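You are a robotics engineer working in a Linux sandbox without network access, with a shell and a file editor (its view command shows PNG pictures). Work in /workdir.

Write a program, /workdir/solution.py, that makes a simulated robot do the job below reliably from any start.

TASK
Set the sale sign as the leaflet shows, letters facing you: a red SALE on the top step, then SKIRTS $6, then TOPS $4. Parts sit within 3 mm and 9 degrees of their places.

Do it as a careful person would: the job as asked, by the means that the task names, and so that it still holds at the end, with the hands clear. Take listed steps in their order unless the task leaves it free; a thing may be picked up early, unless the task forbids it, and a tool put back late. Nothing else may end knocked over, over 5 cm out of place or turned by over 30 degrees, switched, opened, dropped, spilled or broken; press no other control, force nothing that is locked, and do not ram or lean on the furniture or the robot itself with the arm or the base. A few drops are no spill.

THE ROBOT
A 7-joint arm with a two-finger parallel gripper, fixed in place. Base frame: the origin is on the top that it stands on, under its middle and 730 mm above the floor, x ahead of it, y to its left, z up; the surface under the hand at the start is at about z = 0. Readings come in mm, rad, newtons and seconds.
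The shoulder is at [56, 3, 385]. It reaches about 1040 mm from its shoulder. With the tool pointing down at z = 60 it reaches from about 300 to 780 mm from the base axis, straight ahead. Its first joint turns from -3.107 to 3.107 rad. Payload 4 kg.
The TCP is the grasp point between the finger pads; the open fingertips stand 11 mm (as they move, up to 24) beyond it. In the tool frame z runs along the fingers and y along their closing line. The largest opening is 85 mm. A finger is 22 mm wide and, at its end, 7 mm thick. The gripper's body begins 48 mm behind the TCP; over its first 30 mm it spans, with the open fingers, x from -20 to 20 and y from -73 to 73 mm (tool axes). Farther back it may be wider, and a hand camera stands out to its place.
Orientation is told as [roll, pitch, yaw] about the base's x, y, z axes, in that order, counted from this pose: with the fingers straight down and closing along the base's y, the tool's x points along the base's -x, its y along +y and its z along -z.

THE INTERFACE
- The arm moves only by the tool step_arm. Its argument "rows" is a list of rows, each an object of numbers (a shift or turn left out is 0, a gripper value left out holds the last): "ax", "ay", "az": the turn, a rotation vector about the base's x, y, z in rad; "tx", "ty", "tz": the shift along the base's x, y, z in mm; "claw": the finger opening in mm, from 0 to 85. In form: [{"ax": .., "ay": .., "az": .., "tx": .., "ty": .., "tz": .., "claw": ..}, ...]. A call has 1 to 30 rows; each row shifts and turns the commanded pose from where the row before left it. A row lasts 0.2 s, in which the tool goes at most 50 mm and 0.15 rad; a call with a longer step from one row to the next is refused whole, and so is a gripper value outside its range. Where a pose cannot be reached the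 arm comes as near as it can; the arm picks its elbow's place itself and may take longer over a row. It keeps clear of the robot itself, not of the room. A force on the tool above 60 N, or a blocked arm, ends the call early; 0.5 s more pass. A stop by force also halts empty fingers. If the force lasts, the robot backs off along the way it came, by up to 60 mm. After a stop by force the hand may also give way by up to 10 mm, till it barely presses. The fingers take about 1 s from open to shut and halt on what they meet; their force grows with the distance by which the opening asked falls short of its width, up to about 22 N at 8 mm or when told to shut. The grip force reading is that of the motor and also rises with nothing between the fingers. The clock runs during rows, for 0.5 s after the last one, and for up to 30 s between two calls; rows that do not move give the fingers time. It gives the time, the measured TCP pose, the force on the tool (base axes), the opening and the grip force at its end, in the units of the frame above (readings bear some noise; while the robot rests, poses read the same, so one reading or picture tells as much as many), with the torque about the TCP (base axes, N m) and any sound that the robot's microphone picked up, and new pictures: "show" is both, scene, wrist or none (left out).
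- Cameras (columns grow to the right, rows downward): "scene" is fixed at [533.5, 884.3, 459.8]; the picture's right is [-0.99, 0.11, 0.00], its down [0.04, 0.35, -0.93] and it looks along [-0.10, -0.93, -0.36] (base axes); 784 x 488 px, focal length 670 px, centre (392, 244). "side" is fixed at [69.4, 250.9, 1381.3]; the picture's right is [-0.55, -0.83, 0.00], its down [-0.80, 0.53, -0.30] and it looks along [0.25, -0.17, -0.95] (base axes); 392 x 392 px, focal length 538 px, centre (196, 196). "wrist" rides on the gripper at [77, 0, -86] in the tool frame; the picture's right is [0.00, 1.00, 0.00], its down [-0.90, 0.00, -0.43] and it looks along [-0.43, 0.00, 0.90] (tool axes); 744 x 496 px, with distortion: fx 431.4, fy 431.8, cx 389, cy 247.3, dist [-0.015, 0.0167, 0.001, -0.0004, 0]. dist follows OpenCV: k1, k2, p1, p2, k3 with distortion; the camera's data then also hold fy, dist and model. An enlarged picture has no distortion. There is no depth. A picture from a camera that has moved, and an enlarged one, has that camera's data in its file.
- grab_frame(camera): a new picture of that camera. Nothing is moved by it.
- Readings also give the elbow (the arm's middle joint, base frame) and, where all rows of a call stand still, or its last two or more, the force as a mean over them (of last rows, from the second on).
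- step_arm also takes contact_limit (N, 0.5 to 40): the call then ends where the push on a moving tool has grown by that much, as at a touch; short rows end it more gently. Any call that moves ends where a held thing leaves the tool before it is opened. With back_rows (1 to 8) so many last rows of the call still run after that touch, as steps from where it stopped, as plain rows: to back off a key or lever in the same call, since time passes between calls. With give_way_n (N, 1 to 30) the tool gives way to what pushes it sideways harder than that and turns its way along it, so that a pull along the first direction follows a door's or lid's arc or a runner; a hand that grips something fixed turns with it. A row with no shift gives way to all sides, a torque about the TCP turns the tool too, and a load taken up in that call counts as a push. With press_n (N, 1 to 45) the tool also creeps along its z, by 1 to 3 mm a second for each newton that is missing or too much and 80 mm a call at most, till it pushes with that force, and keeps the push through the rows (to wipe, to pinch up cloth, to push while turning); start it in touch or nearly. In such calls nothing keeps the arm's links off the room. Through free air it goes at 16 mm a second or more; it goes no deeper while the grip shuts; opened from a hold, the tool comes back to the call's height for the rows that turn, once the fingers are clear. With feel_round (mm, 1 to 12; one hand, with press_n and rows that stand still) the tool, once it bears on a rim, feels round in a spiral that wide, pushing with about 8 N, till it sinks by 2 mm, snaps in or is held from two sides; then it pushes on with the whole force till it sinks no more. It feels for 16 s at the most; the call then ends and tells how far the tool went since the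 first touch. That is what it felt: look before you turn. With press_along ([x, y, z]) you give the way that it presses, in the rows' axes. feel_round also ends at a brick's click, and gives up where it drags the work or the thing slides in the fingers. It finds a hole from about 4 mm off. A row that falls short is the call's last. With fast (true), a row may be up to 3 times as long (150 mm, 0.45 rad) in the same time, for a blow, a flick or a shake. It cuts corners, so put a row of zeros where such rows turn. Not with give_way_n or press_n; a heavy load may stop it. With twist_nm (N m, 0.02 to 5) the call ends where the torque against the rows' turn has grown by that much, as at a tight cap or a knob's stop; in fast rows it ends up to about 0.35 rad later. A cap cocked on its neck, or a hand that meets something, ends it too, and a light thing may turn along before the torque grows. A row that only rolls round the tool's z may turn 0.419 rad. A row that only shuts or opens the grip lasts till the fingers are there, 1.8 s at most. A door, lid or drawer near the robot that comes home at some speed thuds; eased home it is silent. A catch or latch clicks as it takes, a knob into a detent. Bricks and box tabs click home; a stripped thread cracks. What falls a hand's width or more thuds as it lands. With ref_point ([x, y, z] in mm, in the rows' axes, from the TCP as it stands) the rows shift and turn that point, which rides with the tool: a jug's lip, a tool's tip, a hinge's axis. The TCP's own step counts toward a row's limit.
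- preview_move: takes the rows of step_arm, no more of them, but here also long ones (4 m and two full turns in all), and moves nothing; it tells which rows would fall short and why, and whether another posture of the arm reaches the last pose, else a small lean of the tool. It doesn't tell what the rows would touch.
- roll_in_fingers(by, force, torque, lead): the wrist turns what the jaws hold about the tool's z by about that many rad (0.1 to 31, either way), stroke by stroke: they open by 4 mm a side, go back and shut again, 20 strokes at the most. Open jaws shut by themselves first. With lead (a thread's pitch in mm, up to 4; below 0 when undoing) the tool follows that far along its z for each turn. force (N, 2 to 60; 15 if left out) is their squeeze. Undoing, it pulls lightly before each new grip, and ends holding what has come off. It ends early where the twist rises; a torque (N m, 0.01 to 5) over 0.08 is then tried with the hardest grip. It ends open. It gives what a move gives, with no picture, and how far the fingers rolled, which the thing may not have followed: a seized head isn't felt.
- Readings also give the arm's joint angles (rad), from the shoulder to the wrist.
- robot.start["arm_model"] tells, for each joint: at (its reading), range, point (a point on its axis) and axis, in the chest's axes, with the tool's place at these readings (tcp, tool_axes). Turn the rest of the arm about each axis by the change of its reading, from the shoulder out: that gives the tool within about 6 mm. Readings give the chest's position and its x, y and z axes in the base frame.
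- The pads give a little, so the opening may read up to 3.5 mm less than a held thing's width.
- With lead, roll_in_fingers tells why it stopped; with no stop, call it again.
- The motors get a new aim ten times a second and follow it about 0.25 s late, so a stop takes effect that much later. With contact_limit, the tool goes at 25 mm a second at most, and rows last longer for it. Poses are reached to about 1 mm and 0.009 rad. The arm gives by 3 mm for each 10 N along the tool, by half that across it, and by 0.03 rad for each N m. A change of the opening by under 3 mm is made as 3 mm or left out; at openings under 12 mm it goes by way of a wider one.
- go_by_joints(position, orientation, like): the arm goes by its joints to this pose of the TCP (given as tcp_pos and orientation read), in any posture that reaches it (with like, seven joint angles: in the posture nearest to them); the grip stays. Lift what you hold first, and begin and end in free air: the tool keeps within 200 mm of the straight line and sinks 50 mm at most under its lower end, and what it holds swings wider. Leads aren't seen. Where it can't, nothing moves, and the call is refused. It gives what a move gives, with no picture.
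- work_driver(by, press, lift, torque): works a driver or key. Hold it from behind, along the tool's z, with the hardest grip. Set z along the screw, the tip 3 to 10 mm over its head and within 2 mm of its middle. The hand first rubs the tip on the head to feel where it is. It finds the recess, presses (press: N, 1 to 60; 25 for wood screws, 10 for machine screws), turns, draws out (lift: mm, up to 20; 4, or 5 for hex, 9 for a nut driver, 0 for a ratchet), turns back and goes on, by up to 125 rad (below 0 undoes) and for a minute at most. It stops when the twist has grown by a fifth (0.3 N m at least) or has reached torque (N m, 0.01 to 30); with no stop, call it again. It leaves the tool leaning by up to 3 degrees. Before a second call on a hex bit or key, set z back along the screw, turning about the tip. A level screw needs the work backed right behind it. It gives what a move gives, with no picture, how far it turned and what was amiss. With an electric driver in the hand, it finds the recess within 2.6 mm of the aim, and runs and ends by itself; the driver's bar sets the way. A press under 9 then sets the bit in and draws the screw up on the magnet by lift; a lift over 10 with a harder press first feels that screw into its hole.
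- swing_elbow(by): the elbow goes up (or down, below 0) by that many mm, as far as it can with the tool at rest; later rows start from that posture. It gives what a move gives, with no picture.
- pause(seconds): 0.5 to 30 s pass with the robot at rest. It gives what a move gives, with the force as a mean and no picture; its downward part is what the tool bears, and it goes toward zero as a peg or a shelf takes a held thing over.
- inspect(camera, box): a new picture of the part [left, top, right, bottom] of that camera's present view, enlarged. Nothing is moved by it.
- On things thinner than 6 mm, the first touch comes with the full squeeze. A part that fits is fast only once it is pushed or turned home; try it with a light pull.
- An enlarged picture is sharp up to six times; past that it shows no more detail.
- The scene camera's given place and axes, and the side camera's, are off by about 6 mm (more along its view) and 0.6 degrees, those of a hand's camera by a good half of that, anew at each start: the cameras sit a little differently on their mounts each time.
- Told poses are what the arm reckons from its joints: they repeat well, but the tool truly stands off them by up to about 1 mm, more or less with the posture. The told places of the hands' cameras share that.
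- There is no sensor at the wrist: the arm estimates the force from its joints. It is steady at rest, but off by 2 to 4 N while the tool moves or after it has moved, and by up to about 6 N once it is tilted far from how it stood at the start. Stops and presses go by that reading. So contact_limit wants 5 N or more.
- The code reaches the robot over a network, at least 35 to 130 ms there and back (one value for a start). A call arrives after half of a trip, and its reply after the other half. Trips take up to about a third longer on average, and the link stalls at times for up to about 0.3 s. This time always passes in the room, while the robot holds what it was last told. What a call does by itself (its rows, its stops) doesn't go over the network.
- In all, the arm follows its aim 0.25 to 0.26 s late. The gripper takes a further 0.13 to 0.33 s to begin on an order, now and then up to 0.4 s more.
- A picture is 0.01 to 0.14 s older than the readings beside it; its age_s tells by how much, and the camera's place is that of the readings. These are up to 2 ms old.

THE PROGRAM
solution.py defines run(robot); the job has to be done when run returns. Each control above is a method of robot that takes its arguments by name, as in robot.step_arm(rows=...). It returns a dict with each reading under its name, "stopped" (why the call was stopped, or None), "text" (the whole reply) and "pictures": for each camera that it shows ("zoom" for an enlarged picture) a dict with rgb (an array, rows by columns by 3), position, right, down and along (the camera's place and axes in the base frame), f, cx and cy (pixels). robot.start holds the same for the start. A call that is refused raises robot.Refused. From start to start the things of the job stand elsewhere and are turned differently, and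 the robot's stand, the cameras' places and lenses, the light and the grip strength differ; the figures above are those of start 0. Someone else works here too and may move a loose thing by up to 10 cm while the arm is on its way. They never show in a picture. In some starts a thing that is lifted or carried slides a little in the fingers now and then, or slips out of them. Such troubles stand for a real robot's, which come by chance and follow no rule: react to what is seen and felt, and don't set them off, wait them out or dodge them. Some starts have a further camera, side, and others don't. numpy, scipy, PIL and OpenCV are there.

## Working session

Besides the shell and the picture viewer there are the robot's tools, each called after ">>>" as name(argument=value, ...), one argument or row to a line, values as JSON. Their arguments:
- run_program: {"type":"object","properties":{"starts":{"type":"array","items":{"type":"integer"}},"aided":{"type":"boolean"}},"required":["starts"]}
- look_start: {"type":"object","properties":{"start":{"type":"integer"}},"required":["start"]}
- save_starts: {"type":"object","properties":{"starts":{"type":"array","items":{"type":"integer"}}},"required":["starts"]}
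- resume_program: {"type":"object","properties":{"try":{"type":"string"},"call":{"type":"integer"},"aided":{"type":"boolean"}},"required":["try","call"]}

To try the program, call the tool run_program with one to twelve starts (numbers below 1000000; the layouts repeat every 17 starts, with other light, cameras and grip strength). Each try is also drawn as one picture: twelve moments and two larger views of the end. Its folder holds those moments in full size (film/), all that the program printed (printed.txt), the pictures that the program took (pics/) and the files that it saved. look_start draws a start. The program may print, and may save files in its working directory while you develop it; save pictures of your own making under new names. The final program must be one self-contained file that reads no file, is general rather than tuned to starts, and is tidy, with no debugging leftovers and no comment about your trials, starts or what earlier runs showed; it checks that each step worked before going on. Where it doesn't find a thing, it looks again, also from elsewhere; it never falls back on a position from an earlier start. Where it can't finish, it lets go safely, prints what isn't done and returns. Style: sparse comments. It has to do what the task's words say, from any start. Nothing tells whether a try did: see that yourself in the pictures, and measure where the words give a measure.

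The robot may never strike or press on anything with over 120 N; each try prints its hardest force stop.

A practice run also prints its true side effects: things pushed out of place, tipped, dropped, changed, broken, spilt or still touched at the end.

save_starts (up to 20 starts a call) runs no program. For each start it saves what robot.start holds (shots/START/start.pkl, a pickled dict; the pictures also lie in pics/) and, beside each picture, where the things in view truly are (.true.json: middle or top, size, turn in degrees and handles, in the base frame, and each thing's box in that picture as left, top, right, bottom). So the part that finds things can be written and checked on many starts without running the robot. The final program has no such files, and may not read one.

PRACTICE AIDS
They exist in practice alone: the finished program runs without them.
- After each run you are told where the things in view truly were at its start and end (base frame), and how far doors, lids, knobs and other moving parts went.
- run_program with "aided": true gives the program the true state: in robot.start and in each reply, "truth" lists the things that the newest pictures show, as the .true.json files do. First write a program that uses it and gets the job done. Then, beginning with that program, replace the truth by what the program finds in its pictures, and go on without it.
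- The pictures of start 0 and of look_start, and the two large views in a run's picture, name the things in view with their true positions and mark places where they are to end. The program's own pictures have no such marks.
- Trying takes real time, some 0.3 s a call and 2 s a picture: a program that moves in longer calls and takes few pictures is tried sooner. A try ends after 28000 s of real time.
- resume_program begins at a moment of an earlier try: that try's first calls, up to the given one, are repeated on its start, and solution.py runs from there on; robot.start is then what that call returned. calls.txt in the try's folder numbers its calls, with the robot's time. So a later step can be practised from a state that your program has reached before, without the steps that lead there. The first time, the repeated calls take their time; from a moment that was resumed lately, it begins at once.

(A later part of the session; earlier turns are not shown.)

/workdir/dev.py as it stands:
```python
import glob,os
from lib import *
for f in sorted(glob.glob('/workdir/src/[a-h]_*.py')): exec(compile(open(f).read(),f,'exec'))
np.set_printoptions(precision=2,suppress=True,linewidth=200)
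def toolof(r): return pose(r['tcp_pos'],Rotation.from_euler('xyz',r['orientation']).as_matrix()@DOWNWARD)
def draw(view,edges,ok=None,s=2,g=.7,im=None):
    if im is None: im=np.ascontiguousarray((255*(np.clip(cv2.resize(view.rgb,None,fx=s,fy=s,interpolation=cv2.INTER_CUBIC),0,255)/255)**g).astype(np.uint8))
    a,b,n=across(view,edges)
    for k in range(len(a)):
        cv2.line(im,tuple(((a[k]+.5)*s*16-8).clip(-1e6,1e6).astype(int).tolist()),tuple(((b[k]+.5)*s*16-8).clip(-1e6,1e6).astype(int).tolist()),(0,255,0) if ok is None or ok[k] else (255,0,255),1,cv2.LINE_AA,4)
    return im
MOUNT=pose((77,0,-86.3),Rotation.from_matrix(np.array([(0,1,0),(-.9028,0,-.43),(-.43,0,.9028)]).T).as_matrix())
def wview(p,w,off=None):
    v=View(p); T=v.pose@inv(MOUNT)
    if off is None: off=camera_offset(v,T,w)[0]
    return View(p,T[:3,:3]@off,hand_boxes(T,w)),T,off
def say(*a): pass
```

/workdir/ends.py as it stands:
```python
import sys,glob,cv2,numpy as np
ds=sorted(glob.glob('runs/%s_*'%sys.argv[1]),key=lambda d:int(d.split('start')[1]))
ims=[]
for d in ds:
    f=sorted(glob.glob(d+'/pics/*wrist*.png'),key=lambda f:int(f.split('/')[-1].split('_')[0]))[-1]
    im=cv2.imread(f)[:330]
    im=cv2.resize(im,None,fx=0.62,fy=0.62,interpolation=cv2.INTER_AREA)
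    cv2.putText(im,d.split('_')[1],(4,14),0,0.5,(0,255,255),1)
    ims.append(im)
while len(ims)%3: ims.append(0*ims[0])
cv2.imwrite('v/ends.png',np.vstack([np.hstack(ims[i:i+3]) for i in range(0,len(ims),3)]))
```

>>> run_program(
  starts=[130,131,132,133,134,135,136,137,138,139,140,141],
)

```text
start 130: the program ran to its end; ended at 527 s after 320 calls; force stops 0; side effects: none; picture: runs/039_start130/film.png
truly, at the start (base frame, mm): sign block middle [431.0, -67.0, 28.0], turned -133.0 degrees; letter tile middle [158.0, -202.0, 27.0], turned -137.0 degrees; letter tile middle [197.0, -244.0, 27.0], turned -137.0 degrees; letter tile middle [166.0, -273.0, 27.0], turned -137.0 degrees; letter tile middle [237.0, -287.0, 27.0], turned -137.0 degrees; letter tile middle [682.0, 132.0, 27.0], turned -137.0 degrees; letter tile middle [673.0, 204.0, 27.0], turned -137.0 degrees; letter tile middle [713.0, 161.0, 27.0], turned -137.0 degrees; letter tile middle [571.0, 187.0, 27.0], turned -137.0 degrees; letter tile middle [95.0, -260.0, 27.0], turned -137.0 degrees; letter tile middle [540.0, 157.0, 27.0], turned -137.0 degrees; price tile middle [229.0, -215.0, 27.0], turned -137.0 degrees; price tile middle [580.0, 115.0, 27.0], turned -137.0 degrees; letter tile middle [651.0, 102.0, 27.0], turned -137.0 degrees; letter tile middle [190.0, -172.0, 27.0], turned -137.0 degrees; letter tile middle [205.0, -316.0, 27.0], turned -137.0 degrees
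truly, at the end (base frame, mm): sign block middle [431.0, -67.0, 28.0], turned -133.0 degrees; letter tile middle [506.0, -60.0, 67.0], turned -133.0 degrees; letter tile middle [481.0, -88.0, 67.0], turned -134.0 degrees; letter tile middle [455.0, -115.0, 67.0], turned -133.0 degrees; letter tile middle [430.0, -142.0, 67.0], turned -134.0 degrees; letter tile middle [405.0, -96.0, 47.0], turned -134.0 degrees; letter tile middle [506.0, 12.0, 47.0], turned -134.0 degrees; letter tile middle [481.0, -15.0, 47.0], turned -134.0 degrees; letter tile middle [455.0, -41.0, 47.0], turned -134.0 degrees; letter tile middle [495.0, 74.0, 27.0], turned -133.0 degrees; letter tile middle [531.0, 39.0, 47.0], turned -134.0 degrees; price tile middle [321.0, -112.0, 27.0], turned -134.0 degrees; price tile middle [332.0, -173.0, 47.0], turned -134.0 degrees; letter tile middle [430.0, -68.0, 47.0], turned -133.0 degrees; letter tile middle [469.0, 47.0, 27.0], turned -133.0 degrees; letter tile middle [445.0, 20.0, 27.0], turned -133.0 degrees

start 131: the program ran to its end; ended at 570 s after 343 calls; force stops 0; side effects: none; picture: runs/039_start131/film.png
truly, at the start (base frame, mm): sign block middle [375.0, 146.0, 28.0], turned -80.0 degrees; letter tile middle [277.0, -134.0, 27.0], turned -90.0 degrees; letter tile middle [335.0, -134.0, 27.0], turned -90.0 degrees; letter tile middle [335.0, -177.0, 27.0], turned -90.0 degrees; letter tile middle [393.0, -134.0, 27.0], turned -90.0 degrees; letter tile middle [401.0, 461.0, 27.0], turned -94.0 degrees; letter tile middle [345.0, 508.0, 27.0], turned -94.0 degrees; letter tile middle [403.0, 504.0, 27.0], turned -94.0 degrees; letter tile middle [282.0, 425.0, 27.0], turned -94.0 degrees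; letter tile middle [277.0, -220.0, 27.0], turned -90.0 degrees; letter tile middle [279.0, 383.0, 27.0], turned -94.0 degrees; price tile middle [335.0, -91.0, 27.0], turned -90.0 degrees; price tile middle [337.0, 379.0, 27.0], turned -94.0 degrees; letter tile middle [398.0, 418.0, 27.0], turned -94.0 degrees; letter tile middle [277.0, -91.0, 27.0], turned -90.0 degrees; letter tile middle [393.0, -177.0, 27.0], turned -90.0 degrees
truly, at the end (base frame, mm): sign block middle [375.0, 146.0, 28.0], turned -80.0 degrees; letter tile middle [415.0, 209.0, 67.0], turned -80.0 degrees; letter tile middle [422.0, 172.0, 67.0], turned -81.0 degrees; letter tile middle [428.0, 135.0, 67.0], turned -80.0 degrees; letter tile middle [434.0, 100.0, 67.0], turned -81.0 degrees; letter tile middle [382.0, 107.0, 47.0], turned -81.0 degrees; letter tile middle [357.0, 253.0, 47.0], turned -81.0 degrees; letter tile middle [364.0, 217.0, 47.0], turned -80.0 degrees; letter tile middle [370.0, 180.0, 47.0], turned -81.0 degrees; letter tile middle [301.0, 281.0, 27.0], turned -80.0 degrees; letter tile middle [351.0, 290.0, 47.0], turned -81.0 degrees; price tile middle [345.0, 30.0, 27.0], turned -81.0 degrees; price tile middle [400.0, 1.0, 47.0], turned -81.0 degrees; letter tile middle [376.0, 143.0, 47.0], turned -81.0 degrees; letter tile middle [308.0, 245.0, 27.0], turned -80.0 degrees; letter tile middle [314.0, 209.0, 27.0], turned -80.0 degrees

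start 132: the program ran to its end; ended at 555 s after 345 calls; force stops 0; side effects: none; picture: runs/039_start132/film.png
truly, at the start (base frame, mm): sign block middle [357.0, -89.0, 28.0], turned -134.0 degrees; letter tile middle [98.0, -206.0, 27.0], turned -134.0 degrees; letter tile middle [139.0, -246.0, 27.0], turned -134.0 degrees; letter tile middle [109.0, -277.0, 27.0], turned -134.0 degrees; letter tile middle [181.0, -287.0, 27.0], turned -134.0 degrees; letter tile middle [620.0, 129.0, 27.0], turned -132.0 degrees; letter tile middle [606.0, 200.0, 27.0], turned -132.0 degrees; letter tile middle [649.0, 161.0, 27.0], turned -132.0 degrees; letter tile middle [505.0, 175.0, 27.0], turned -132.0 degrees; letter tile middle [38.0, -268.0, 27.0], turned -134.0 degrees; letter tile middle [477.0, 143.0, 27.0], turned -132.0 degrees; price tile middle [169.0, -216.0, 27.0], turned -134.0 degrees; price tile middle [520.0, 104.0, 27.0], turned -132.0 degrees; letter tile middle [592.0, 97.0, 27.0], turned -132.0 degrees; letter tile middle [128.0, -175.0, 27.0], turned -134.0 degrees; letter tile middle [151.0, -318.0, 27.0], turned -134.0 degrees
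truly, at the end (base frame, mm): sign block middle [357.0, -89.0, 28.0], turned -134.0 degrees; letter tile middle [432.0, -85.0, 67.0], turned -135.0 degrees; letter tile middle [406.0, -111.0, 67.0], turned -134.0 degrees; letter tile middle [380.0, -138.0, 67.0], turned -134.0 degrees; letter tile middle [354.0, -164.0, 67.0], turned -134.0 degrees; letter tile middle [330.0, -118.0, 47.0], turned -134.0 degrees; letter tile middle [434.0, -12.0, 47.0], turned -135.0 degrees; letter tile middle [408.0, -38.0, 47.0], turned -135.0 degrees; letter tile middle [382.0, -64.0, 47.0], turned -134.0 degrees; letter tile middle [424.0, 49.0, 27.0], turned -134.0 degrees; letter tile middle [459.0, 15.0, 47.0], turned -134.0 degrees; price tile middle [245.0, -132.0, 27.0], turned -134.0 degrees; price tile middle [256.0, -193.0, 47.0], turned -134.0 degrees; letter tile middle [356.0, -91.0, 47.0], turned -134.0 degrees; letter tile middle [397.0, 23.0, 27.0], turned -135.0 degrees; letter tile middle [372.0, -3.0, 27.0], turned -134.0 degrees

start 133: the program ran to its end; ended at 520 s after 331 calls; force stops 0; side effects: none; picture: runs/039_start133/film.png
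truly, at the start (base frame, mm): sign block middle [382.0, 140.0, 28.0], turned -99.0 degrees; letter tile middle [277.0, -134.0, 27.0], turned -90.0 degrees; letter tile middle [335.0, -134.0, 27.0], turned -90.0 degrees; letter tile middle [335.0, -177.0, 27.0], turned -90.0 degrees; letter tile middle [393.0, -134.0, 27.0], turned -90.0 degrees; letter tile middle [401.0, 471.0, 27.0], turned -94.0 degrees; letter tile middle [346.0, 518.0, 27.0], turned -94.0 degrees; letter tile middle [404.0, 514.0, 27.0], turned -94.0 degrees; letter tile middle [282.0, 436.0, 27.0], turned -94.0 degrees; letter tile middle [277.0, -220.0, 27.0], turned -90.0 degrees; letter tile middle [279.0, 393.0, 27.0], turned -94.0 degrees; price tile middle [335.0, -91.0, 27.0], turned -90.0 degrees; price tile middle [337.0, 389.0, 27.0], turned -94.0 degrees; letter tile middle [398.0, 428.0, 27.0], turned -94.0 degrees; letter tile middle [277.0, -91.0, 27.0], turned -90.0 degrees; letter tile middle [393.0, -177.0, 27.0], turned -90.0 degrees
truly, at the end (base frame, mm): sign block middle [383.0, 140.0, 28.0], turned -99.0 degrees; letter tile middle [440.0, 188.0, 67.0], turned -99.0 degrees; letter tile middle [434.0, 151.0, 67.0], turned -99.0 degrees; letter tile middle [429.0, 114.0, 67.0], turned -99.0 degrees; letter tile middle [423.0, 78.0, 67.0], turned -99.0 degrees; letter tile middle [376.0, 101.0, 47.0], turned -99.0 degrees; letter tile middle [399.0, 248.0, 47.0], turned -99.0 degrees; letter tile middle [394.0, 211.0, 47.0], turned -99.0 degrees; letter tile middle [388.0, 174.0, 47.0], turned -98.0 degrees; letter tile middle [356.0, 292.0, 27.0], turned -99.0 degrees; letter tile middle [405.0, 285.0, 47.0], turned -99.0 degrees; price tile middle [316.0,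 40.0, 27.0], turned -99.0 degrees; price tile middle [361.0, -4.0, 47.0], turned -99.0 degrees; letter tile middle [382.0, 138.0, 47.0], turned -99.0 degrees; letter tile middle [350.0, 255.0, 27.0], turned -99.0 degrees; letter tile middle [345.0, 218.0, 27.0], turned -99.0 degrees

start 134: the program ran to its end; ended at 488 s after 320 calls; force stops 0; side effects: none; picture: runs/039_start134/film.png
truly, at the start (base frame, mm): sign block middle [383.0, -114.0, 28.0], turned -128.0 degrees; letter tile middle [137.0, -255.0, 27.0], turned -135.0 degrees; letter tile middle [178.0, -296.0, 27.0], turned -135.0 degrees; letter tile middle [148.0, -326.0, 27.0], turned -135.0 degrees; letter tile middle [219.0, -337.0, 27.0], turned -135.0 degrees; letter tile middle [643.0, 88.0, 27.0], turned -135.0 degrees; letter tile middle [632.0, 159.0, 27.0], turned -135.0 degrees; letter tile middle [673.0, 118.0, 27.0], turned -135.0 degrees; letter tile middle [531.0, 139.0, 27.0], turned -135.0 degrees; letter tile middle [76.0, -316.0, 27.0], turned -135.0 degrees; letter tile middle [500.0, 109.0, 27.0], turned -135.0 degrees; price tile middle [208.0, -265.0, 27.0], turned -135.0 degrees; price tile middle [541.0, 68.0, 27.0], turned -135.0 degrees; letter tile middle [613.0, 57.0, 27.0], turned -135.0 degrees; letter tile middle [167.0, -224.0, 27.0], turned -135.0 degrees; letter tile middle [189.0, -367.0, 27.0], turned -135.0 degrees
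truly, at the end (base frame, mm): sign block middle [383.0, -114.0, 28.0], turned -128.0 degrees; letter tile middle [457.0, -101.0, 67.0], turned -128.0 degrees; letter tile middle [433.0, -130.0, 67.0], turned -129.0 degrees; letter tile middle [411.0, -160.0, 67.0], turned -129.0 degrees; letter tile middle [388.0, -189.0, 67.0], turned -128.0 degrees; letter tile middle [359.0, -145.0, 47.0], turned -128.0 degrees; letter tile middle [451.0, -29.0, 47.0], turned -128.0 degrees; letter tile middle [428.0, -58.0, 47.0], turned -128.0 degrees; letter tile middle [405.0, -87.0, 47.0], turned -129.0 degrees; letter tile middle [434.0, 31.0, 27.0], turned -129.0 degrees; letter tile middle [474.0, 0.0, 47.0], turned -129.0 degrees; price tile middle [276.0, -168.0, 27.0], turned -128.0 degrees; price tile middle [292.0, -229.0, 47.0], turned -128.0 degrees; letter tile middle [381.0, -116.0, 47.0], turned -128.0 degrees; letter tile middle [412.0, 3.0, 27.0], turned -128.0 degrees; letter tile middle [389.0, -27.0, 27.0], turned -128.0 degrees

start 135: the program ran to its end; ended at 541 s after 329 calls; force stops 0; side effects: none; picture: runs/039_start135/film.png
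truly, at the start (base frame, mm): sign block middle [386.0, 129.0, 28.0], turned -90.0 degrees; letter tile middle [277.0, -134.0, 27.0], turned -90.0 degrees; letter tile middle [335.0, -134.0, 27.0], turned -90.0 degrees; letter tile middle [335.0, -177.0, 27.0], turned -90.0 degrees; letter tile middle [393.0, -134.0, 27.0], turned -90.0 degrees; letter tile middle [391.0, 467.0, 27.0], turned -95.0 degrees; letter tile middle [337.0, 514.0, 27.0], turned -95.0 degrees; letter tile middle [394.0, 509.0, 27.0], turned -95.0 degrees; letter tile middle [272.0, 433.0, 27.0], turned -95.0 degrees; letter tile middle [277.0, -220.0, 27.0], turned -90.0 degrees; letter tile middle [268.0, 390.0, 27.0], turned -95.0 degrees; price tile middle [335.0, -91.0, 27.0], turned -90.0 degrees; price tile middle [326.0, 386.0, 27.0], turned -95.0 degrees; letter tile middle [388.0, 424.0, 27.0], turned -95.0 degrees; letter tile middle [277.0, -91.0, 27.0], turned -90.0 degrees; letter tile middle [393.0, -177.0, 27.0], turned -90.0 degrees
truly, at the end (base frame, mm): sign block middle [386.0, 129.0, 28.0], turned -90.0 degrees; letter tile middle [435.0, 184.0, 67.0], turned -90.0 degrees; letter tile middle [435.0, 147.0, 67.0], turned -90.0 degrees; letter tile middle [436.0, 111.0, 67.0], turned -90.0 degrees; letter tile middle [435.0, 73.0, 67.0], turned -90.0 degrees; letter tile middle [386.0, 90.0, 47.0], turned -90.0 degrees; letter tile middle [385.0, 239.0, 47.0], turned -90.0 degrees; letter tile middle [386.0, 202.0, 47.0], turned -90.0 degrees; letter tile middle [386.0, 164.0, 47.0], turned -90.0 degrees; letter tile middle [335.0, 275.0, 27.0], turned -90.0 degrees; letter tile middle [385.0, 275.0, 47.0], turned -90.0 degrees; price tile middle [336.0, 20.0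, 27.0], turned -90.0 degrees; price tile middle [386.0, -17.0, 47.0], turned -90.0 degrees; letter tile middle [386.0, 127.0, 47.0], turned -90.0 degrees; letter tile middle [335.0, 238.0, 27.0], turned -90.0 degrees; letter tile middle [335.0, 201.0, 27.0], turned -90.0 degrees

start 136: the program ran to its end; ended at 687 s after 397 calls; force stops 0; side effects: none; picture: runs/039_start136/film.png
truly, at the start (base frame, mm): sign block middle [366.0, 34.0, 28.0], turned -141.0 degrees; letter tile middle [172.0, -149.0, 27.0], turned -135.0 degrees; letter tile middle [213.0, -190.0, 27.0], turned -135.0 degrees; letter tile middle [183.0, -220.0, 27.0], turned -135.0 degrees; letter tile middle [254.0, -231.0, 27.0], turned -135.0 degrees; letter tile middle [679.0, 197.0, 27.0], turned -134.0 degrees; letter tile middle [667.0, 268.0, 27.0], turned -134.0 degrees; letter tile middle [709.0, 228.0, 27.0], turned -134.0 degrees; letter tile middle [566.0, 247.0, 27.0], turned -134.0 degrees; letter tile middle [111.0, -210.0, 27.0], turned -135.0 degrees; letter tile middle [536.0, 216.0, 27.0], turned -134.0 degrees; price tile middle [244.0, -159.0, 27.0], turned -135.0 degrees; price tile middle [578.0, 176.0, 27.0], turned -134.0 degrees; letter tile middle [649.0, 166.0, 27.0], turned -134.0 degrees; letter tile middle [203.0, -118.0, 27.0], turned -135.0 degrees; letter tile middle [224.0, -261.0, 27.0], turned -135.0 degrees
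truly, at the end (base frame, mm): sign block middle [366.0, 34.0, 28.0], turned -141.0 degrees; letter tile middle [441.0, 30.0, 67.0], turned -140.0 degrees; letter tile middle [412.0, 6.0, 67.0], turned -141.0 degrees; letter tile middle [383.0, -17.0, 67.0], turned -141.0 degrees; letter tile middle [355.0, -40.0, 67.0], turned -140.0 degrees; letter tile middle [336.0, 9.0, 47.0], turned -140.0 degrees; letter tile middle [450.0, 102.0, 47.0], turned -141.0 degrees; letter tile middle [422.0, 79.0, 47.0], turned -141.0 degrees; letter tile middle [393.0, 55.0, 47.0], turned -140.0 degrees; letter tile middle [448.0, 165.0, 27.0], turned -141.0 degrees; letter tile middle [479.0, 126.0, 47.0], turned -141.0 degrees; price tile middle [250.0, 4.0, 27.0], turned -140.0 degrees; price tile middle [254.0, -58.0, 47.0], turned -140.0 degrees; letter tile middle [365.0, 32.0, 47.0], turned -140.0 degrees; letter tile middle [419.0, 142.0, 27.0], turned -141.0 degrees; letter tile middle [390.0, 117.0, 27.0], turned -140.0 degrees

start 137: the program ran to its end; ended at 767 s after 398 calls; force stops 0; side effects: none; picture: runs/039_start137/film.png
truly, at the start (base frame, mm): sign block middle [452.0, 55.0, 28.0], turned 132.0 degrees; letter tile middle [208.0, -184.0, 27.0], turned -135.0 degrees; letter tile middle [249.0, -225.0, 27.0], turned -135.0 degrees; letter tile middle [218.0, -256.0, 27.0], turned -135.0 degrees; letter tile middle [290.0, -266.0, 27.0], turned -135.0 degrees; letter tile middle [723.0, 168.0, 27.0], turned -138.0 degrees; letter tile middle [716.0, 240.0, 27.0], turned -138.0 degrees; letter tile middle [755.0, 197.0, 27.0], turned -138.0 degrees; letter tile middle [613.0, 224.0, 27.0], turned -138.0 degrees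; letter tile middle [147.0, -245.0, 27.0], turned -135.0 degrees; letter tile middle [582.0, 195.0, 27.0], turned -138.0 degrees; price tile middle [279.0, -195.0, 27.0], turned -135.0 degrees; price tile middle [621.0, 153.0, 27.0], turned -138.0 degrees; letter tile middle [692.0, 139.0, 27.0], turned -138.0 degrees; letter tile middle [238.0, -154.0, 27.0], turned -135.0 degrees; letter tile middle [259.0, -297.0, 27.0], turned -135.0 degrees
truly, at the end (base frame, mm): sign block middle [452.0, 55.0, 28.0], turned 132.0 degrees; letter tile middle [452.0, -19.0, 67.0], turned 132.0 degrees; letter tile middle [426.0, 7.0, 67.0], turned 132.0 degrees; letter tile middle [402.0, 35.0, 67.0], turned 132.0 degrees; letter tile middle [377.0, 63.0, 67.0], turned 132.0 degrees; letter tile middle [425.0, 84.0, 47.0], turned 132.0 degrees; letter tile middle [524.0, -26.0, 47.0], turned 132.0 degrees; letter tile middle [499.0, 1.0, 47.0], turned 132.0 degrees; letter tile middle [474.0, 29.0, 47.0], turned 132.0 degrees; letter tile middle [586.0, -20.0, 27.0], turned 132.0 degrees; letter tile middle [549.0, -54.0, 47.0], turned 132.0 degrees; price tile middle [415.0, 169.0, 27.0], turned 132.0 degrees; price tile middle [354.0, 163.0, 47.0], turned 132.0 degrees; letter tile middle [450.0, 56.0, 47.0], turned 132.0 degrees; letter tile middle [561.0, 7.0, 27.0], turned 132.0 degrees; letter tile middle [536.0, 34.0, 27.0], turned 132.0 degrees

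start 138: the program ran to its end; ended at 513 s after 328 calls; force stops 0; side effects: none; picture: runs/039_start138/film.png
truly, at the start (base frame, mm): sign block middle [389.0, 143.0, 28.0], turned -90.0 degrees; letter tile middle [273.0, -119.0, 27.0], turned -95.0 degrees; letter tile middle [331.0, -124.0, 27.0], turned -95.0 degrees; letter tile middle [328.0, -166.0, 27.0], turned -95.0 degrees; letter tile middle [389.0, -128.0, 27.0], turned -95.0 degrees; letter tile middle [390.0, 486.0, 27.0], turned -87.0 degrees; letter tile middle [330.0, 525.0, 27.0], turned -87.0 degrees; letter tile middle [388.0, 529.0, 27.0], turned -87.0 degrees; letter tile middle [277.0, 436.0, 27.0], turned -87.0 degrees; letter tile middle [266.0, -205.0, 27.0], turned -95.0 degrees; letter tile middle [279.0, 393.0, 27.0], turned -87.0 degrees; price tile middle [334.0, -81.0, 27.0], turned -95.0 degrees; price tile middle [337.0, 397.0, 27.0], turned -87.0 degrees; letter tile middle [393.0, 443.0, 27.0], turned -87.0 degrees; letter tile middle [277.0, -76.0, 27.0], turned -95.0 degrees; letter tile middle [385.0, -171.0, 27.0], turned -95.0 degrees
truly, at the end (base frame, mm): sign block middle [389.0, 143.0, 28.0], turned -90.0 degrees; letter tile middle [439.0, 198.0, 67.0], turned -91.0 degrees; letter tile middle [439.0, 161.0, 67.0], turned -90.0 degrees; letter tile middle [438.0, 124.0, 67.0], turned -91.0 degrees; letter tile middle [438.0, 88.0, 67.0], turned -90.0 degrees; letter tile middle [388.0, 104.0, 47.0], turned -90.0 degrees; letter tile middle [389.0, 253.0, 47.0], turned -90.0 degrees; letter tile middle [390.0, 215.0, 47.0], turned -90.0 degrees; letter tile middle [389.0, 178.0, 47.0], turned -90.0 degrees; letter tile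 middle [340.0, 290.0, 27.0], turned -90.0 degrees; letter tile middle [389.0, 289.0, 47.0], turned -90.0 degrees; price tile middle [338.0, 34.0, 27.0], turned -90.0 degrees; price tile middle [388.0, -2.0, 47.0], turned -90.0 degrees; letter tile middle [389.0, 141.0, 47.0], turned -90.0 degrees; letter tile middle [340.0, 253.0, 27.0], turned -90.0 degrees; letter tile middle [339.0, 215.0, 27.0], turned -90.0 degrees

start 139: the program ran to its end; ended at 536 s after 332 calls; force stops 0; side effects: none; picture: runs/039_start139/film.png
truly, at the start (base frame, mm): sign block middle [369.0, -165.0, 28.0], turned -145.0 degrees; letter tile middle [102.0, -290.0, 27.0], turned -135.0 degrees; letter tile middle [143.0, -331.0, 27.0], turned -135.0 degrees; letter tile middle [112.0, -362.0, 27.0], turned -135.0 degrees; letter tile middle [184.0, -372.0, 27.0], turned -135.0 degrees; letter tile middle [614.0, 54.0, 27.0], turned -133.0 degrees; letter tile middle [601.0, 125.0, 27.0], turned -133.0 degrees; letter tile middle [644.0, 86.0, 27.0], turned -133.0 degrees; letter tile middle [500.0, 102.0, 27.0], turned -133.0 degrees; letter tile middle [41.0, -351.0, 27.0], turned -135.0 degrees; letter tile middle [471.0, 70.0, 27.0], turned -133.0 degrees; price tile middle [173.0, -301.0, 27.0], turned -135.0 degrees; price tile middle [513.0, 31.0, 27.0], turned -133.0 degrees; letter tile middle [585.0, 23.0, 27.0], turned -133.0 degrees; letter tile middle [132.0, -260.0, 27.0], turned -135.0 degrees; letter tile middle [153.0, -403.0, 27.0], turned -135.0 degrees
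truly, at the end (base frame, mm): sign block middle [369.0, -165.0, 28.0], turned -145.0 degrees; letter tile middle [442.0, -174.0, 67.0], turned -145.0 degrees; letter tile middle [412.0, -196.0, 67.0], turned -145.0 degrees; letter tile middle [382.0, -217.0, 67.0], turned -145.0 degrees; letter tile middle [353.0, -239.0, 67.0], turned -144.0 degrees; letter tile middle [337.0, -188.0, 47.0], turned -145.0 degrees; letter tile middle [457.0, -102.0, 47.0], turned -145.0 degrees; letter tile middle [427.0, -124.0, 47.0], turned -145.0 degrees; letter tile middle [398.0, -145.0, 47.0], turned -145.0 degrees; letter tile middle [458.0, -40.0, 27.0], turned -144.0 degrees; letter tile middle [488.0, -81.0, 47.0], turned -145.0 degrees; price tile middle [251.0, -188.0, 27.0], turned -145.0 degrees; price tile middle [250.0, -250.0, 47.0], turned -145.0 degrees; letter tile middle [367.0, -167.0, 47.0], turned -145.0 degrees; letter tile middle [428.0, -62.0, 27.0], turned -145.0 degrees; letter tile middle [398.0, -83.0, 27.0], turned -145.0 degrees

start 140: the program ran to its end; ended at 528 s after 323 calls; force stops 0; side effects: none; picture: runs/039_start140/film.png
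truly, at the start (base frame, mm): sign block middle [415.0, -82.0, 28.0], turned -131.0 degrees; letter tile middle [172.0, -220.0, 27.0], turned -135.0 degrees; letter tile middle [213.0, -261.0, 27.0], turned -135.0 degrees; letter tile middle [183.0, -291.0, 27.0], turned -135.0 degrees; letter tile middle [254.0, -302.0, 27.0], turned -135.0 degrees; letter tile middle [680.0, 123.0, 27.0], turned -141.0 degrees; letter tile middle [677.0, 195.0, 27.0], turned -141.0 degrees; letter tile middle [714.0, 150.0, 27.0], turned -141.0 degrees; letter tile middle [574.0, 185.0, 27.0], turned -141.0 degrees; letter tile middle [111.0, -280.0, 27.0], turned -135.0 degrees; letter tile middle [541.0, 158.0, 27.0], turned -141.0 degrees; price tile middle [244.0, -230.0, 27.0], turned -135.0 degrees; price tile middle [577.0, 113.0, 27.0], turned -141.0 degrees; letter tile middle [647.0, 95.0, 27.0], turned -141.0 degrees; letter tile middle [203.0, -189.0, 27.0], turned -135.0 degrees; letter tile middle [224.0, -332.0, 27.0], turned -135.0 degrees
truly, at the end (base frame, mm): sign block middle [415.0, -82.0, 28.0], turned -131.0 degrees; letter tile middle [489.0, -73.0, 67.0], turned -131.0 degrees; letter tile middle [465.0, -101.0, 67.0], turned -132.0 degrees; letter tile middle [440.0, -129.0, 67.0], turned -131.0 degrees; letter tile middle [416.0, -157.0, 67.0], turned -131.0 degrees; letter tile middle [390.0, -111.0, 47.0], turned -131.0 degrees; letter tile middle [487.0, 1.0, 47.0], turned -131.0 degrees; letter tile middle [463.0, -28.0, 47.0], turned -131.0 degrees; letter tile middle [438.0, -56.0, 47.0], turned -132.0 degrees; letter tile middle [474.0, 61.0, 27.0], turned -131.0 degrees; letter tile middle [512.0, 28.0, 47.0], turned -131.0 degrees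; price tile middle [306.0, -131.0, 27.0], turned -131.0 degrees; price tile middle [318.0, -192.0, 47.0], turned -131.0 degrees; letter tile middle [414.0, -83.0, 47.0], turned -131.0 degrees; letter tile middle [450.0, 33.0, 27.0], turned -132.0 degrees; letter tile middle [425.0, 5.0, 27.0], turned -132.0 degrees

start 141: the program ran to its end; ended at 554 s after 328 calls; force stops 0; side effects: none; picture: runs/039_start141/film.png
truly, at the start (base frame, mm): sign block middle [389.0, 158.0, 28.0], turned -89.0 degrees; letter tile middle [268.0, -133.0, 27.0], turned -86.0 degrees; letter tile middle [326.0, -129.0, 27.0], turned -86.0 degrees; letter tile middle [329.0, -172.0, 27.0], turned -86.0 degrees; letter tile middle [384.0, -125.0, 27.0], turned -86.0 degrees; letter tile middle [403.0, 468.0, 27.0], turned -90.0 degrees; letter tile middle [346.0, 512.0, 27.0], turned -90.0 degrees; letter tile middle [404.0, 511.0, 27.0], turned -90.0 degrees; letter tile middle [287.0, 426.0, 27.0], turned -90.0 degrees; letter tile middle [274.0, -219.0, 27.0], turned -86.0 degrees; letter tile middle [287.0, 383.0, 27.0], turned -90.0 degrees; price tile middle [323.0, -86.0, 27.0], turned -86.0 degrees; price tile middle [345.0, 383.0, 27.0], turned -90.0 degrees; letter tile middle [403.0, 425.0, 27.0], turned -90.0 degrees; letter tile middle [265.0, -90.0, 27.0], turned -86.0 degrees; letter tile middle [387.0, -168.0, 27.0], turned -86.0 degrees
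truly, at the end (base frame, mm): sign block middle [389.0, 157.0, 28.0], turned -89.0 degrees; letter tile middle [437.0, 214.0, 67.0], turned -89.0 degrees; letter tile middle [439.0, 177.0, 67.0], turned -89.0 degrees; letter tile middle [439.0, 140.0, 67.0], turned -88.0 degrees; letter tile middle [440.0, 103.0, 67.0], turned -89.0 degrees; letter tile middle [390.0, 118.0, 47.0], turned -89.0 degrees; letter tile middle [386.0, 266.0, 47.0], turned -89.0 degrees; letter tile middle [387.0, 229.0, 47.0], turned -89.0 degrees; letter tile middle [389.0, 193.0, 47.0], turned -89.0 degrees; letter tile middle [336.0, 302.0, 27.0], turned -88.0 degrees; letter tile middle [385.0, 303.0, 47.0], turned -89.0 degrees; price tile middle [342.0, 47.0, 27.0], turned -89.0 degrees; price tile middle [392.0, 11.0, 47.0], turned -88.0 degrees; letter tile middle [389.0, 155.0, 47.0], turned -89.0 degrees; letter tile middle [336.0, 265.0, 27.0], turned -89.0 degrees; letter tile middle [338.0, 227.0, 27.0], turned -89.0 degrees
```

```bash
cd /workdir && python ends.py 039 && for d in runs/039_*; do echo == $d $(wc -c < $d/printed.txt); cat $d/printed.txt; done; ls runs/039_start136 runs/039_start136/film; head -5 runs/039_start136/calls.txt
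```

```text
== runs/039_start130 0
== runs/039_start131 0
== runs/039_start132 0
== runs/039_start133 0
== runs/039_start134 0
== runs/039_start135 0
== runs/039_start136 0
== runs/039_start137 0
== runs/039_start138 0
== runs/039_start139 0
== runs/039_start140 0
== runs/039_start141 0
runs/039_start136:
calls.txt
film
film.png
pics
printed.txt
solution.py

runs/039_start136/film:
00_0s.png
01_30s.png
02_52s.png
03_89s.png
04_120s.png
05_164s.png
06_206s.png
07_261s.png
08_326s.png
09_453s.png
10_563s.png
11_687s.png
1 3.8 s step_arm
2 3.9 s grab_frame
3 6.0 s step_arm
4 9.3 s go_by_joints
5 12.6 s go_by_joints
```

View /workdir/v/ends.png

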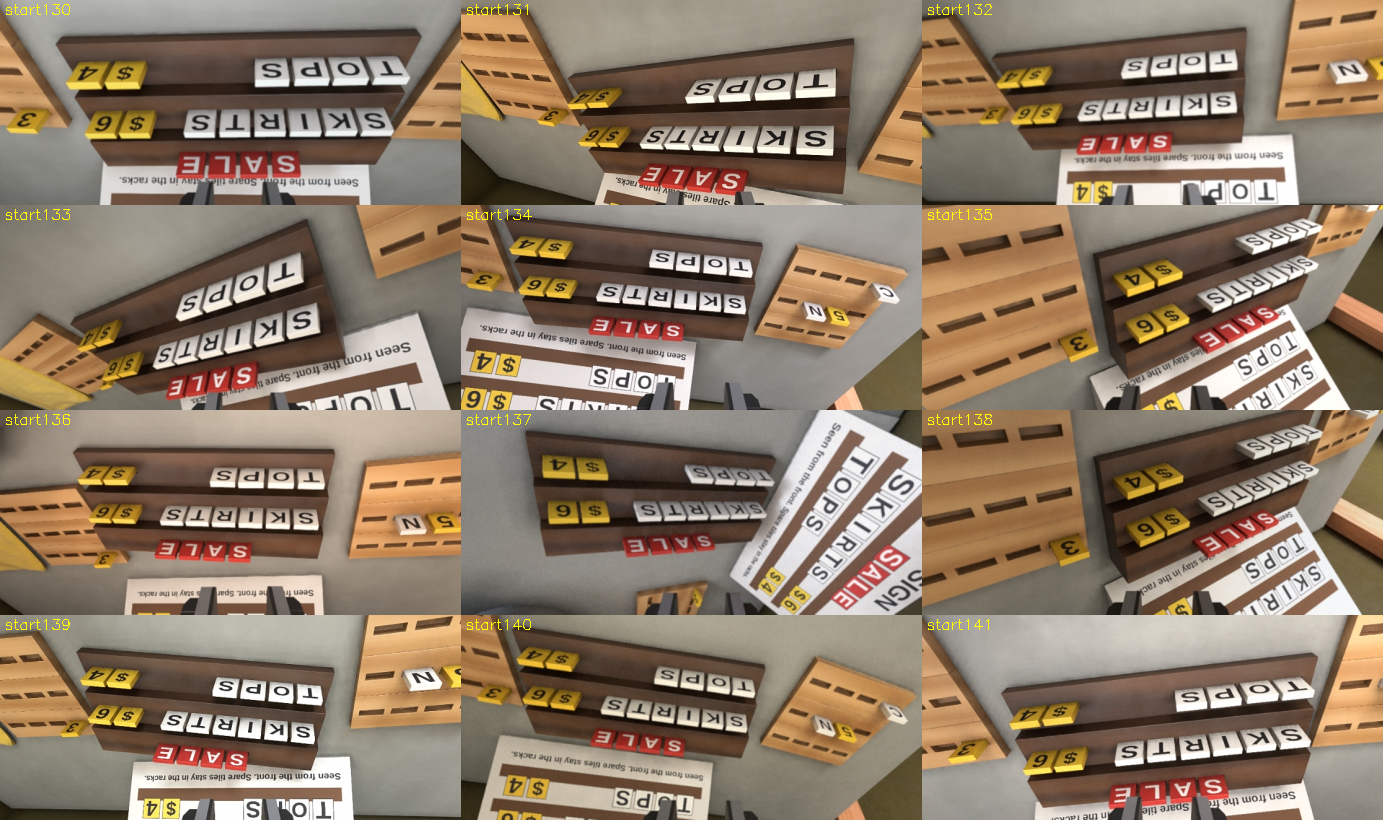

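View /workdir/runs/039_start136/film.png

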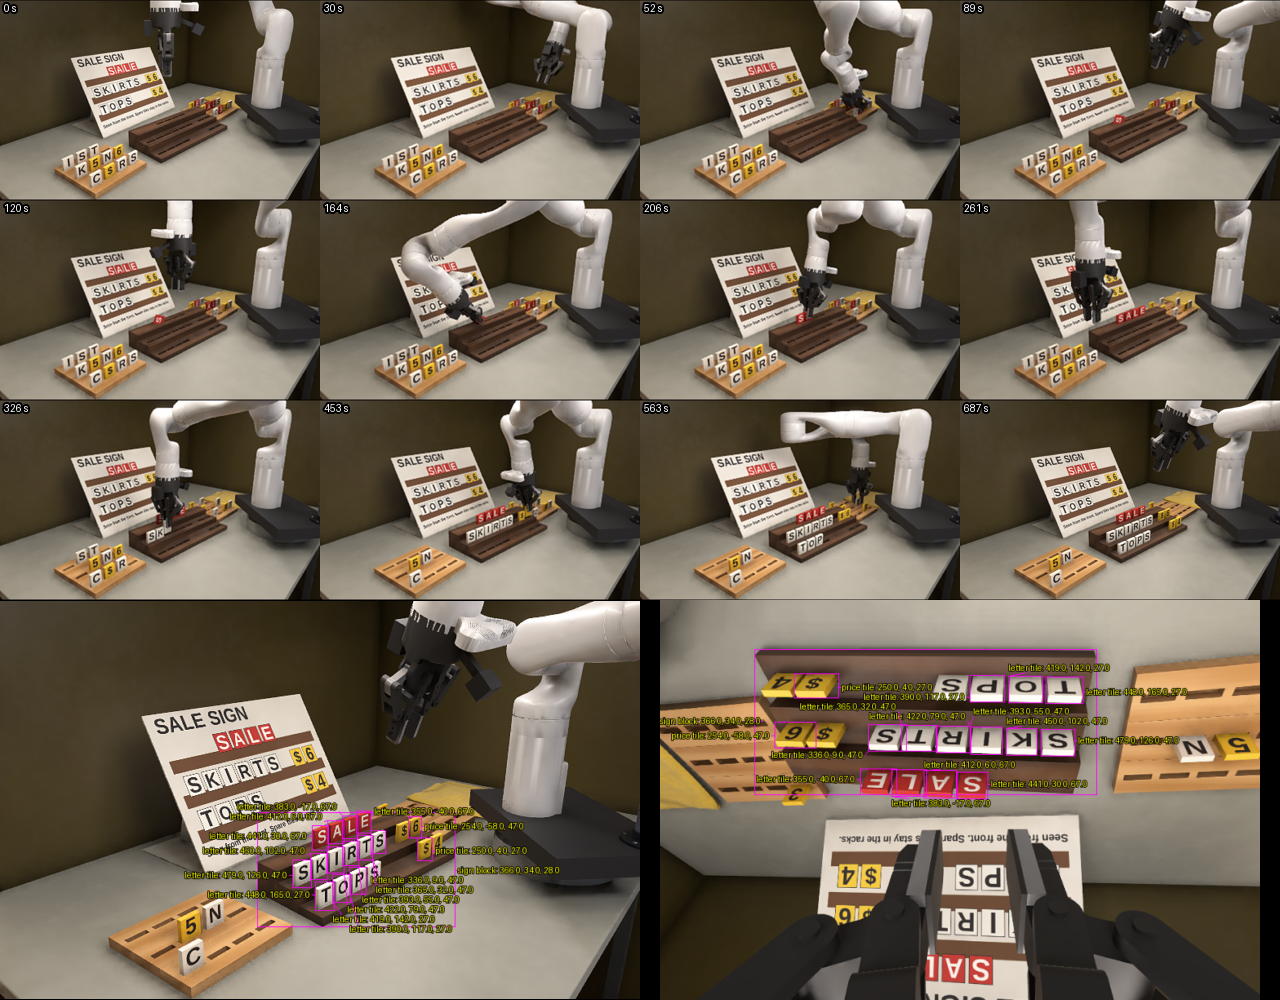

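View /workdir/runs/039_start137/film.png

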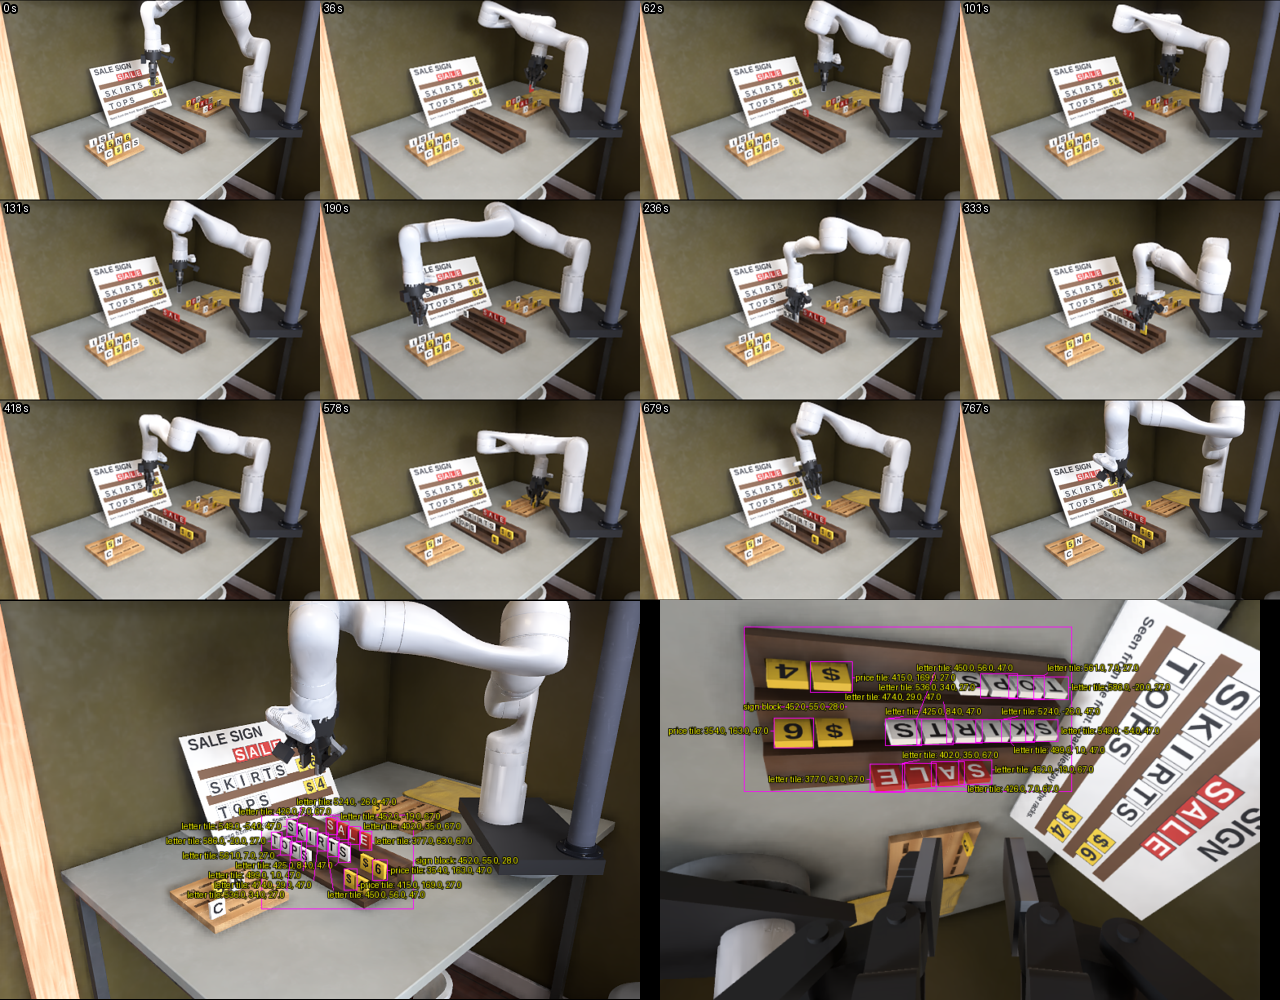

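```bash
cd /workdir && cat t57.py; sed -n 20,75p runs/039_start136/calls.txt | tr '\n' ';'; echo; ls runs/039_start136/pics | grep -v json | head -40 | tr '\n' ' '; echo; sed -n 315,398p runs/039_start137/calls.txt | tr '\n' ';'; echo; ls runs/039_start137/pics | grep -v json | tail -40 | tr '\n' ' '
```

```text
from dev import *
import sys
run=sys.argv[1]
def pic(n):
    p=json.load(open(f'runs/{run}/pics/{n:03d}_wrist.json')); p['rgb']=cv2.imread(f'runs/{run}/pics/{n:03d}_wrist.png')[:,:,::-1]; return p
if __name__=='__main__':
    ims=[]
    for n in map(int,sys.argv[2:]):
        p=pic(n); T=camera_pose(p)@inv(MOUNT); print(n,T[:3,3],T[:3,2])
        im=np.ascontiguousarray((255*(p['rgb']/255)**.7).astype(np.uint8)); cv2.putText(im,str(n),(5,20),0,.7,(0,255,0),2); ims.append(im)
    while len(ims)%2: ims.append(0*ims[0])
    save('a',np.vstack([np.hstack(ims[k:k+2]) for k in range(0,len(ims),2)]))
20 47.0 s grab_frame;21 48.3 s step_arm;22 50.3 s step_arm;23 51.9 s step_arm;24 52.0 s grab_frame;25 53.4 s step_arm;26 54.8 s step_arm;27 57.6 s go_by_joints;28 60.3 s go_by_joints;29 60.4 s preview_move;30 60.5 s grab_frame;31 63.6 s step_arm;32 65.5 s step_arm;33 66.4 s step_arm;34 68.3 s step_arm;35 69.5 s step_arm;36 70.7 s step_arm;37 75.9 s go_by_joints;38 81.1 s go_by_joints;39 81.2 s grab_frame;40 85.2 s go_by_joints;41 89.0 s go_by_joints;42 89.1 s grab_frame;43 91.4 s go_by_joints;44 91.5 s grab_frame;45 93.3 s go_by_joints;46 93.3 s grab_frame;47 95.9 s go_by_joints;48 96.0 s grab_frame;49 101.2 s go_by_joints;50 105.8 s go_by_joints;51 105.8 s grab_frame;52 110.6 s go_by_joints;53 115.1 s go_by_joints;54 115.2 s grab_frame;55 120.3 s go_by_joints;56 125.2 s go_by_joints;57 125.3 s grab_frame;58 132.7 s go_by_joints;59 135.8 s go_by_joints;60 135.9 s grab_frame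;61 139.1 s go_by_joints;62 139.2 s grab_frame;63 141.8 s go_by_joints;64 141.9 s grab_frame;65 143.7 s go_by_joints;66 143.8 s grab_frame;67 154.0 s go_by_joints;68 157.2 s go_by_joints;69 157.2 s preview_move;70 158.4 s step_arm;71 161.1 s step_arm;72 164.3 s step_arm;73 164.4 s grab_frame;74 165.8 s step_arm;75 165.9 s grab_frame;
000_scene.png 000_side.png 000_wrist.png 002_wrist.png 008_wrist.png 010_wrist.png 013_wrist.png 027_wrist.png 028_wrist.png 029_wrist.png 032_wrist.png 039_wrist.png 040_wrist.png 042_wrist.png 043_wrist.png 044_wrist.png 047_wrist.png 052_wrist.png 056_wrist.png 058_wrist.png 060_wrist.png 063_wrist.png 067_wrist.png 071_wrist.png 075_wrist.png 079_wrist.png 081_wrist.png 084_wrist.png 086_wrist.png 095_wrist.png 097_wrist.png 104_wrist.png 105_wrist.png 106_wrist.png 108_wrist.png 113_wrist.png 114_wrist.png 115_wrist.png 117_wrist.png 124_wrist.png 
315 571.0 s go_by_joints;316 574.7 s go_by_joints;317 574.8 s preview_move;318 574.9 s grab_frame;319 576.1 s step_arm;320 578.2 s step_arm;321 579.8 s step_arm;322 579.9 s grab_frame;323 581.1 s step_arm;324 582.5 s step_arm;325 583.5 s go_by_joints;326 586.2 s go_by_joints;327 586.3 s grab_frame;328 591.9 s go_by_joints;329 592.0 s grab_frame;330 595.8 s go_by_joints;331 599.4 s go_by_joints;332 599.5 s grab_frame;333 604.2 s go_by_joints;334 609.1 s go_by_joints;335 613.1 s go_by_joints;336 613.2 s grab_frame;337 628.7 s go_by_joints;338 631.4 s go_by_joints;339 634.6 s go_by_joints;340 636.4 s go_by_joints;341 636.5 s grab_frame;342 638.6 s go_by_joints;343 638.6 s grab_frame;344 641.7 s go_by_joints;345 641.8 s grab_frame;346 643.7 s go_by_joints;347 643.8 s grab_frame;348 656.9 s go_by_joints;349 660.7 s go_by_joints;350 660.8 s preview_move;351 662.4 s step_arm;352 666.7 s step_arm;353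 669.9 s step_arm;354 671.8 s step_arm;355 673.6 s step_arm;356 675.0 s step_arm;357 679.1 s go_by_joints;358 682.9 s go_by_joints;359 686.7 s go_by_joints;360 689.7 s go_by_joints;361 689.8 s preview_move;362 694.9 s step_arm;363 697.7 s step_arm;364 698.9 s step_arm;365 700.6 s step_arm;366 701.8 s step_arm;367 703.8 s go_by_joints;368 705.5 s go_by_joints;369 705.6 s grab_frame;370 708.4 s go_by_joints;371 711.1 s go_by_joints;372 711.2 s grab_frame;373 715.4 s go_by_joints;374 719.3 s go_by_joints;375 719.4 s grab_frame;376 722.3 s go_by_joints;377 722.4 s grab_frame;378 729.8 s go_by_joints;379 729.9 s preview_move;380 731.3 s step_arm;381 735.5 s step_arm;382 738.7 s step_arm;383 738.8 s grab_frame;384 740.2 s step_arm;385 740.3 s grab_frame;386 741.5 s step_arm;387 742.9 s step_arm;388 746.3 s go_by_joints;389 749.7 s go_by_joints;390 749.8 s preview_move;391 749.9 s grab_frame;392 754.7 s step_arm;393 756.9 s step_arm;394 758.2 s step_arm;395 759.7 s step_arm;396 763.4 s go_by_joints;397 766.7 s go_by_joints;398 766.8 s grab_frame;
318_wrist.png 324_wrist.png 325_wrist.png 326_wrist.png 328_wrist.png 336_wrist.png 337_wrist.png 338_wrist.png 340_wrist.png 344_wrist.png 345_wrist.png 346_wrist.png 348_wrist.png 355_wrist.png 356_wrist.png 357_wrist.png 359_wrist.png 363_wrist.png 364_wrist.png 365_wrist.png 368_wrist.png 373_wrist.png 375_wrist.png 378_wrist.png 383_wrist.png 388_wrist.png 390_wrist.png 393_wrist.png 395_wrist.png 418_wrist.png 421_wrist.png 425_wrist.png 427_wrist.png 433_wrist.png 435_wrist.png 441_wrist.png 442_wrist.png 444_wrist.png 446_wrist.png 449_wrist.png 
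```

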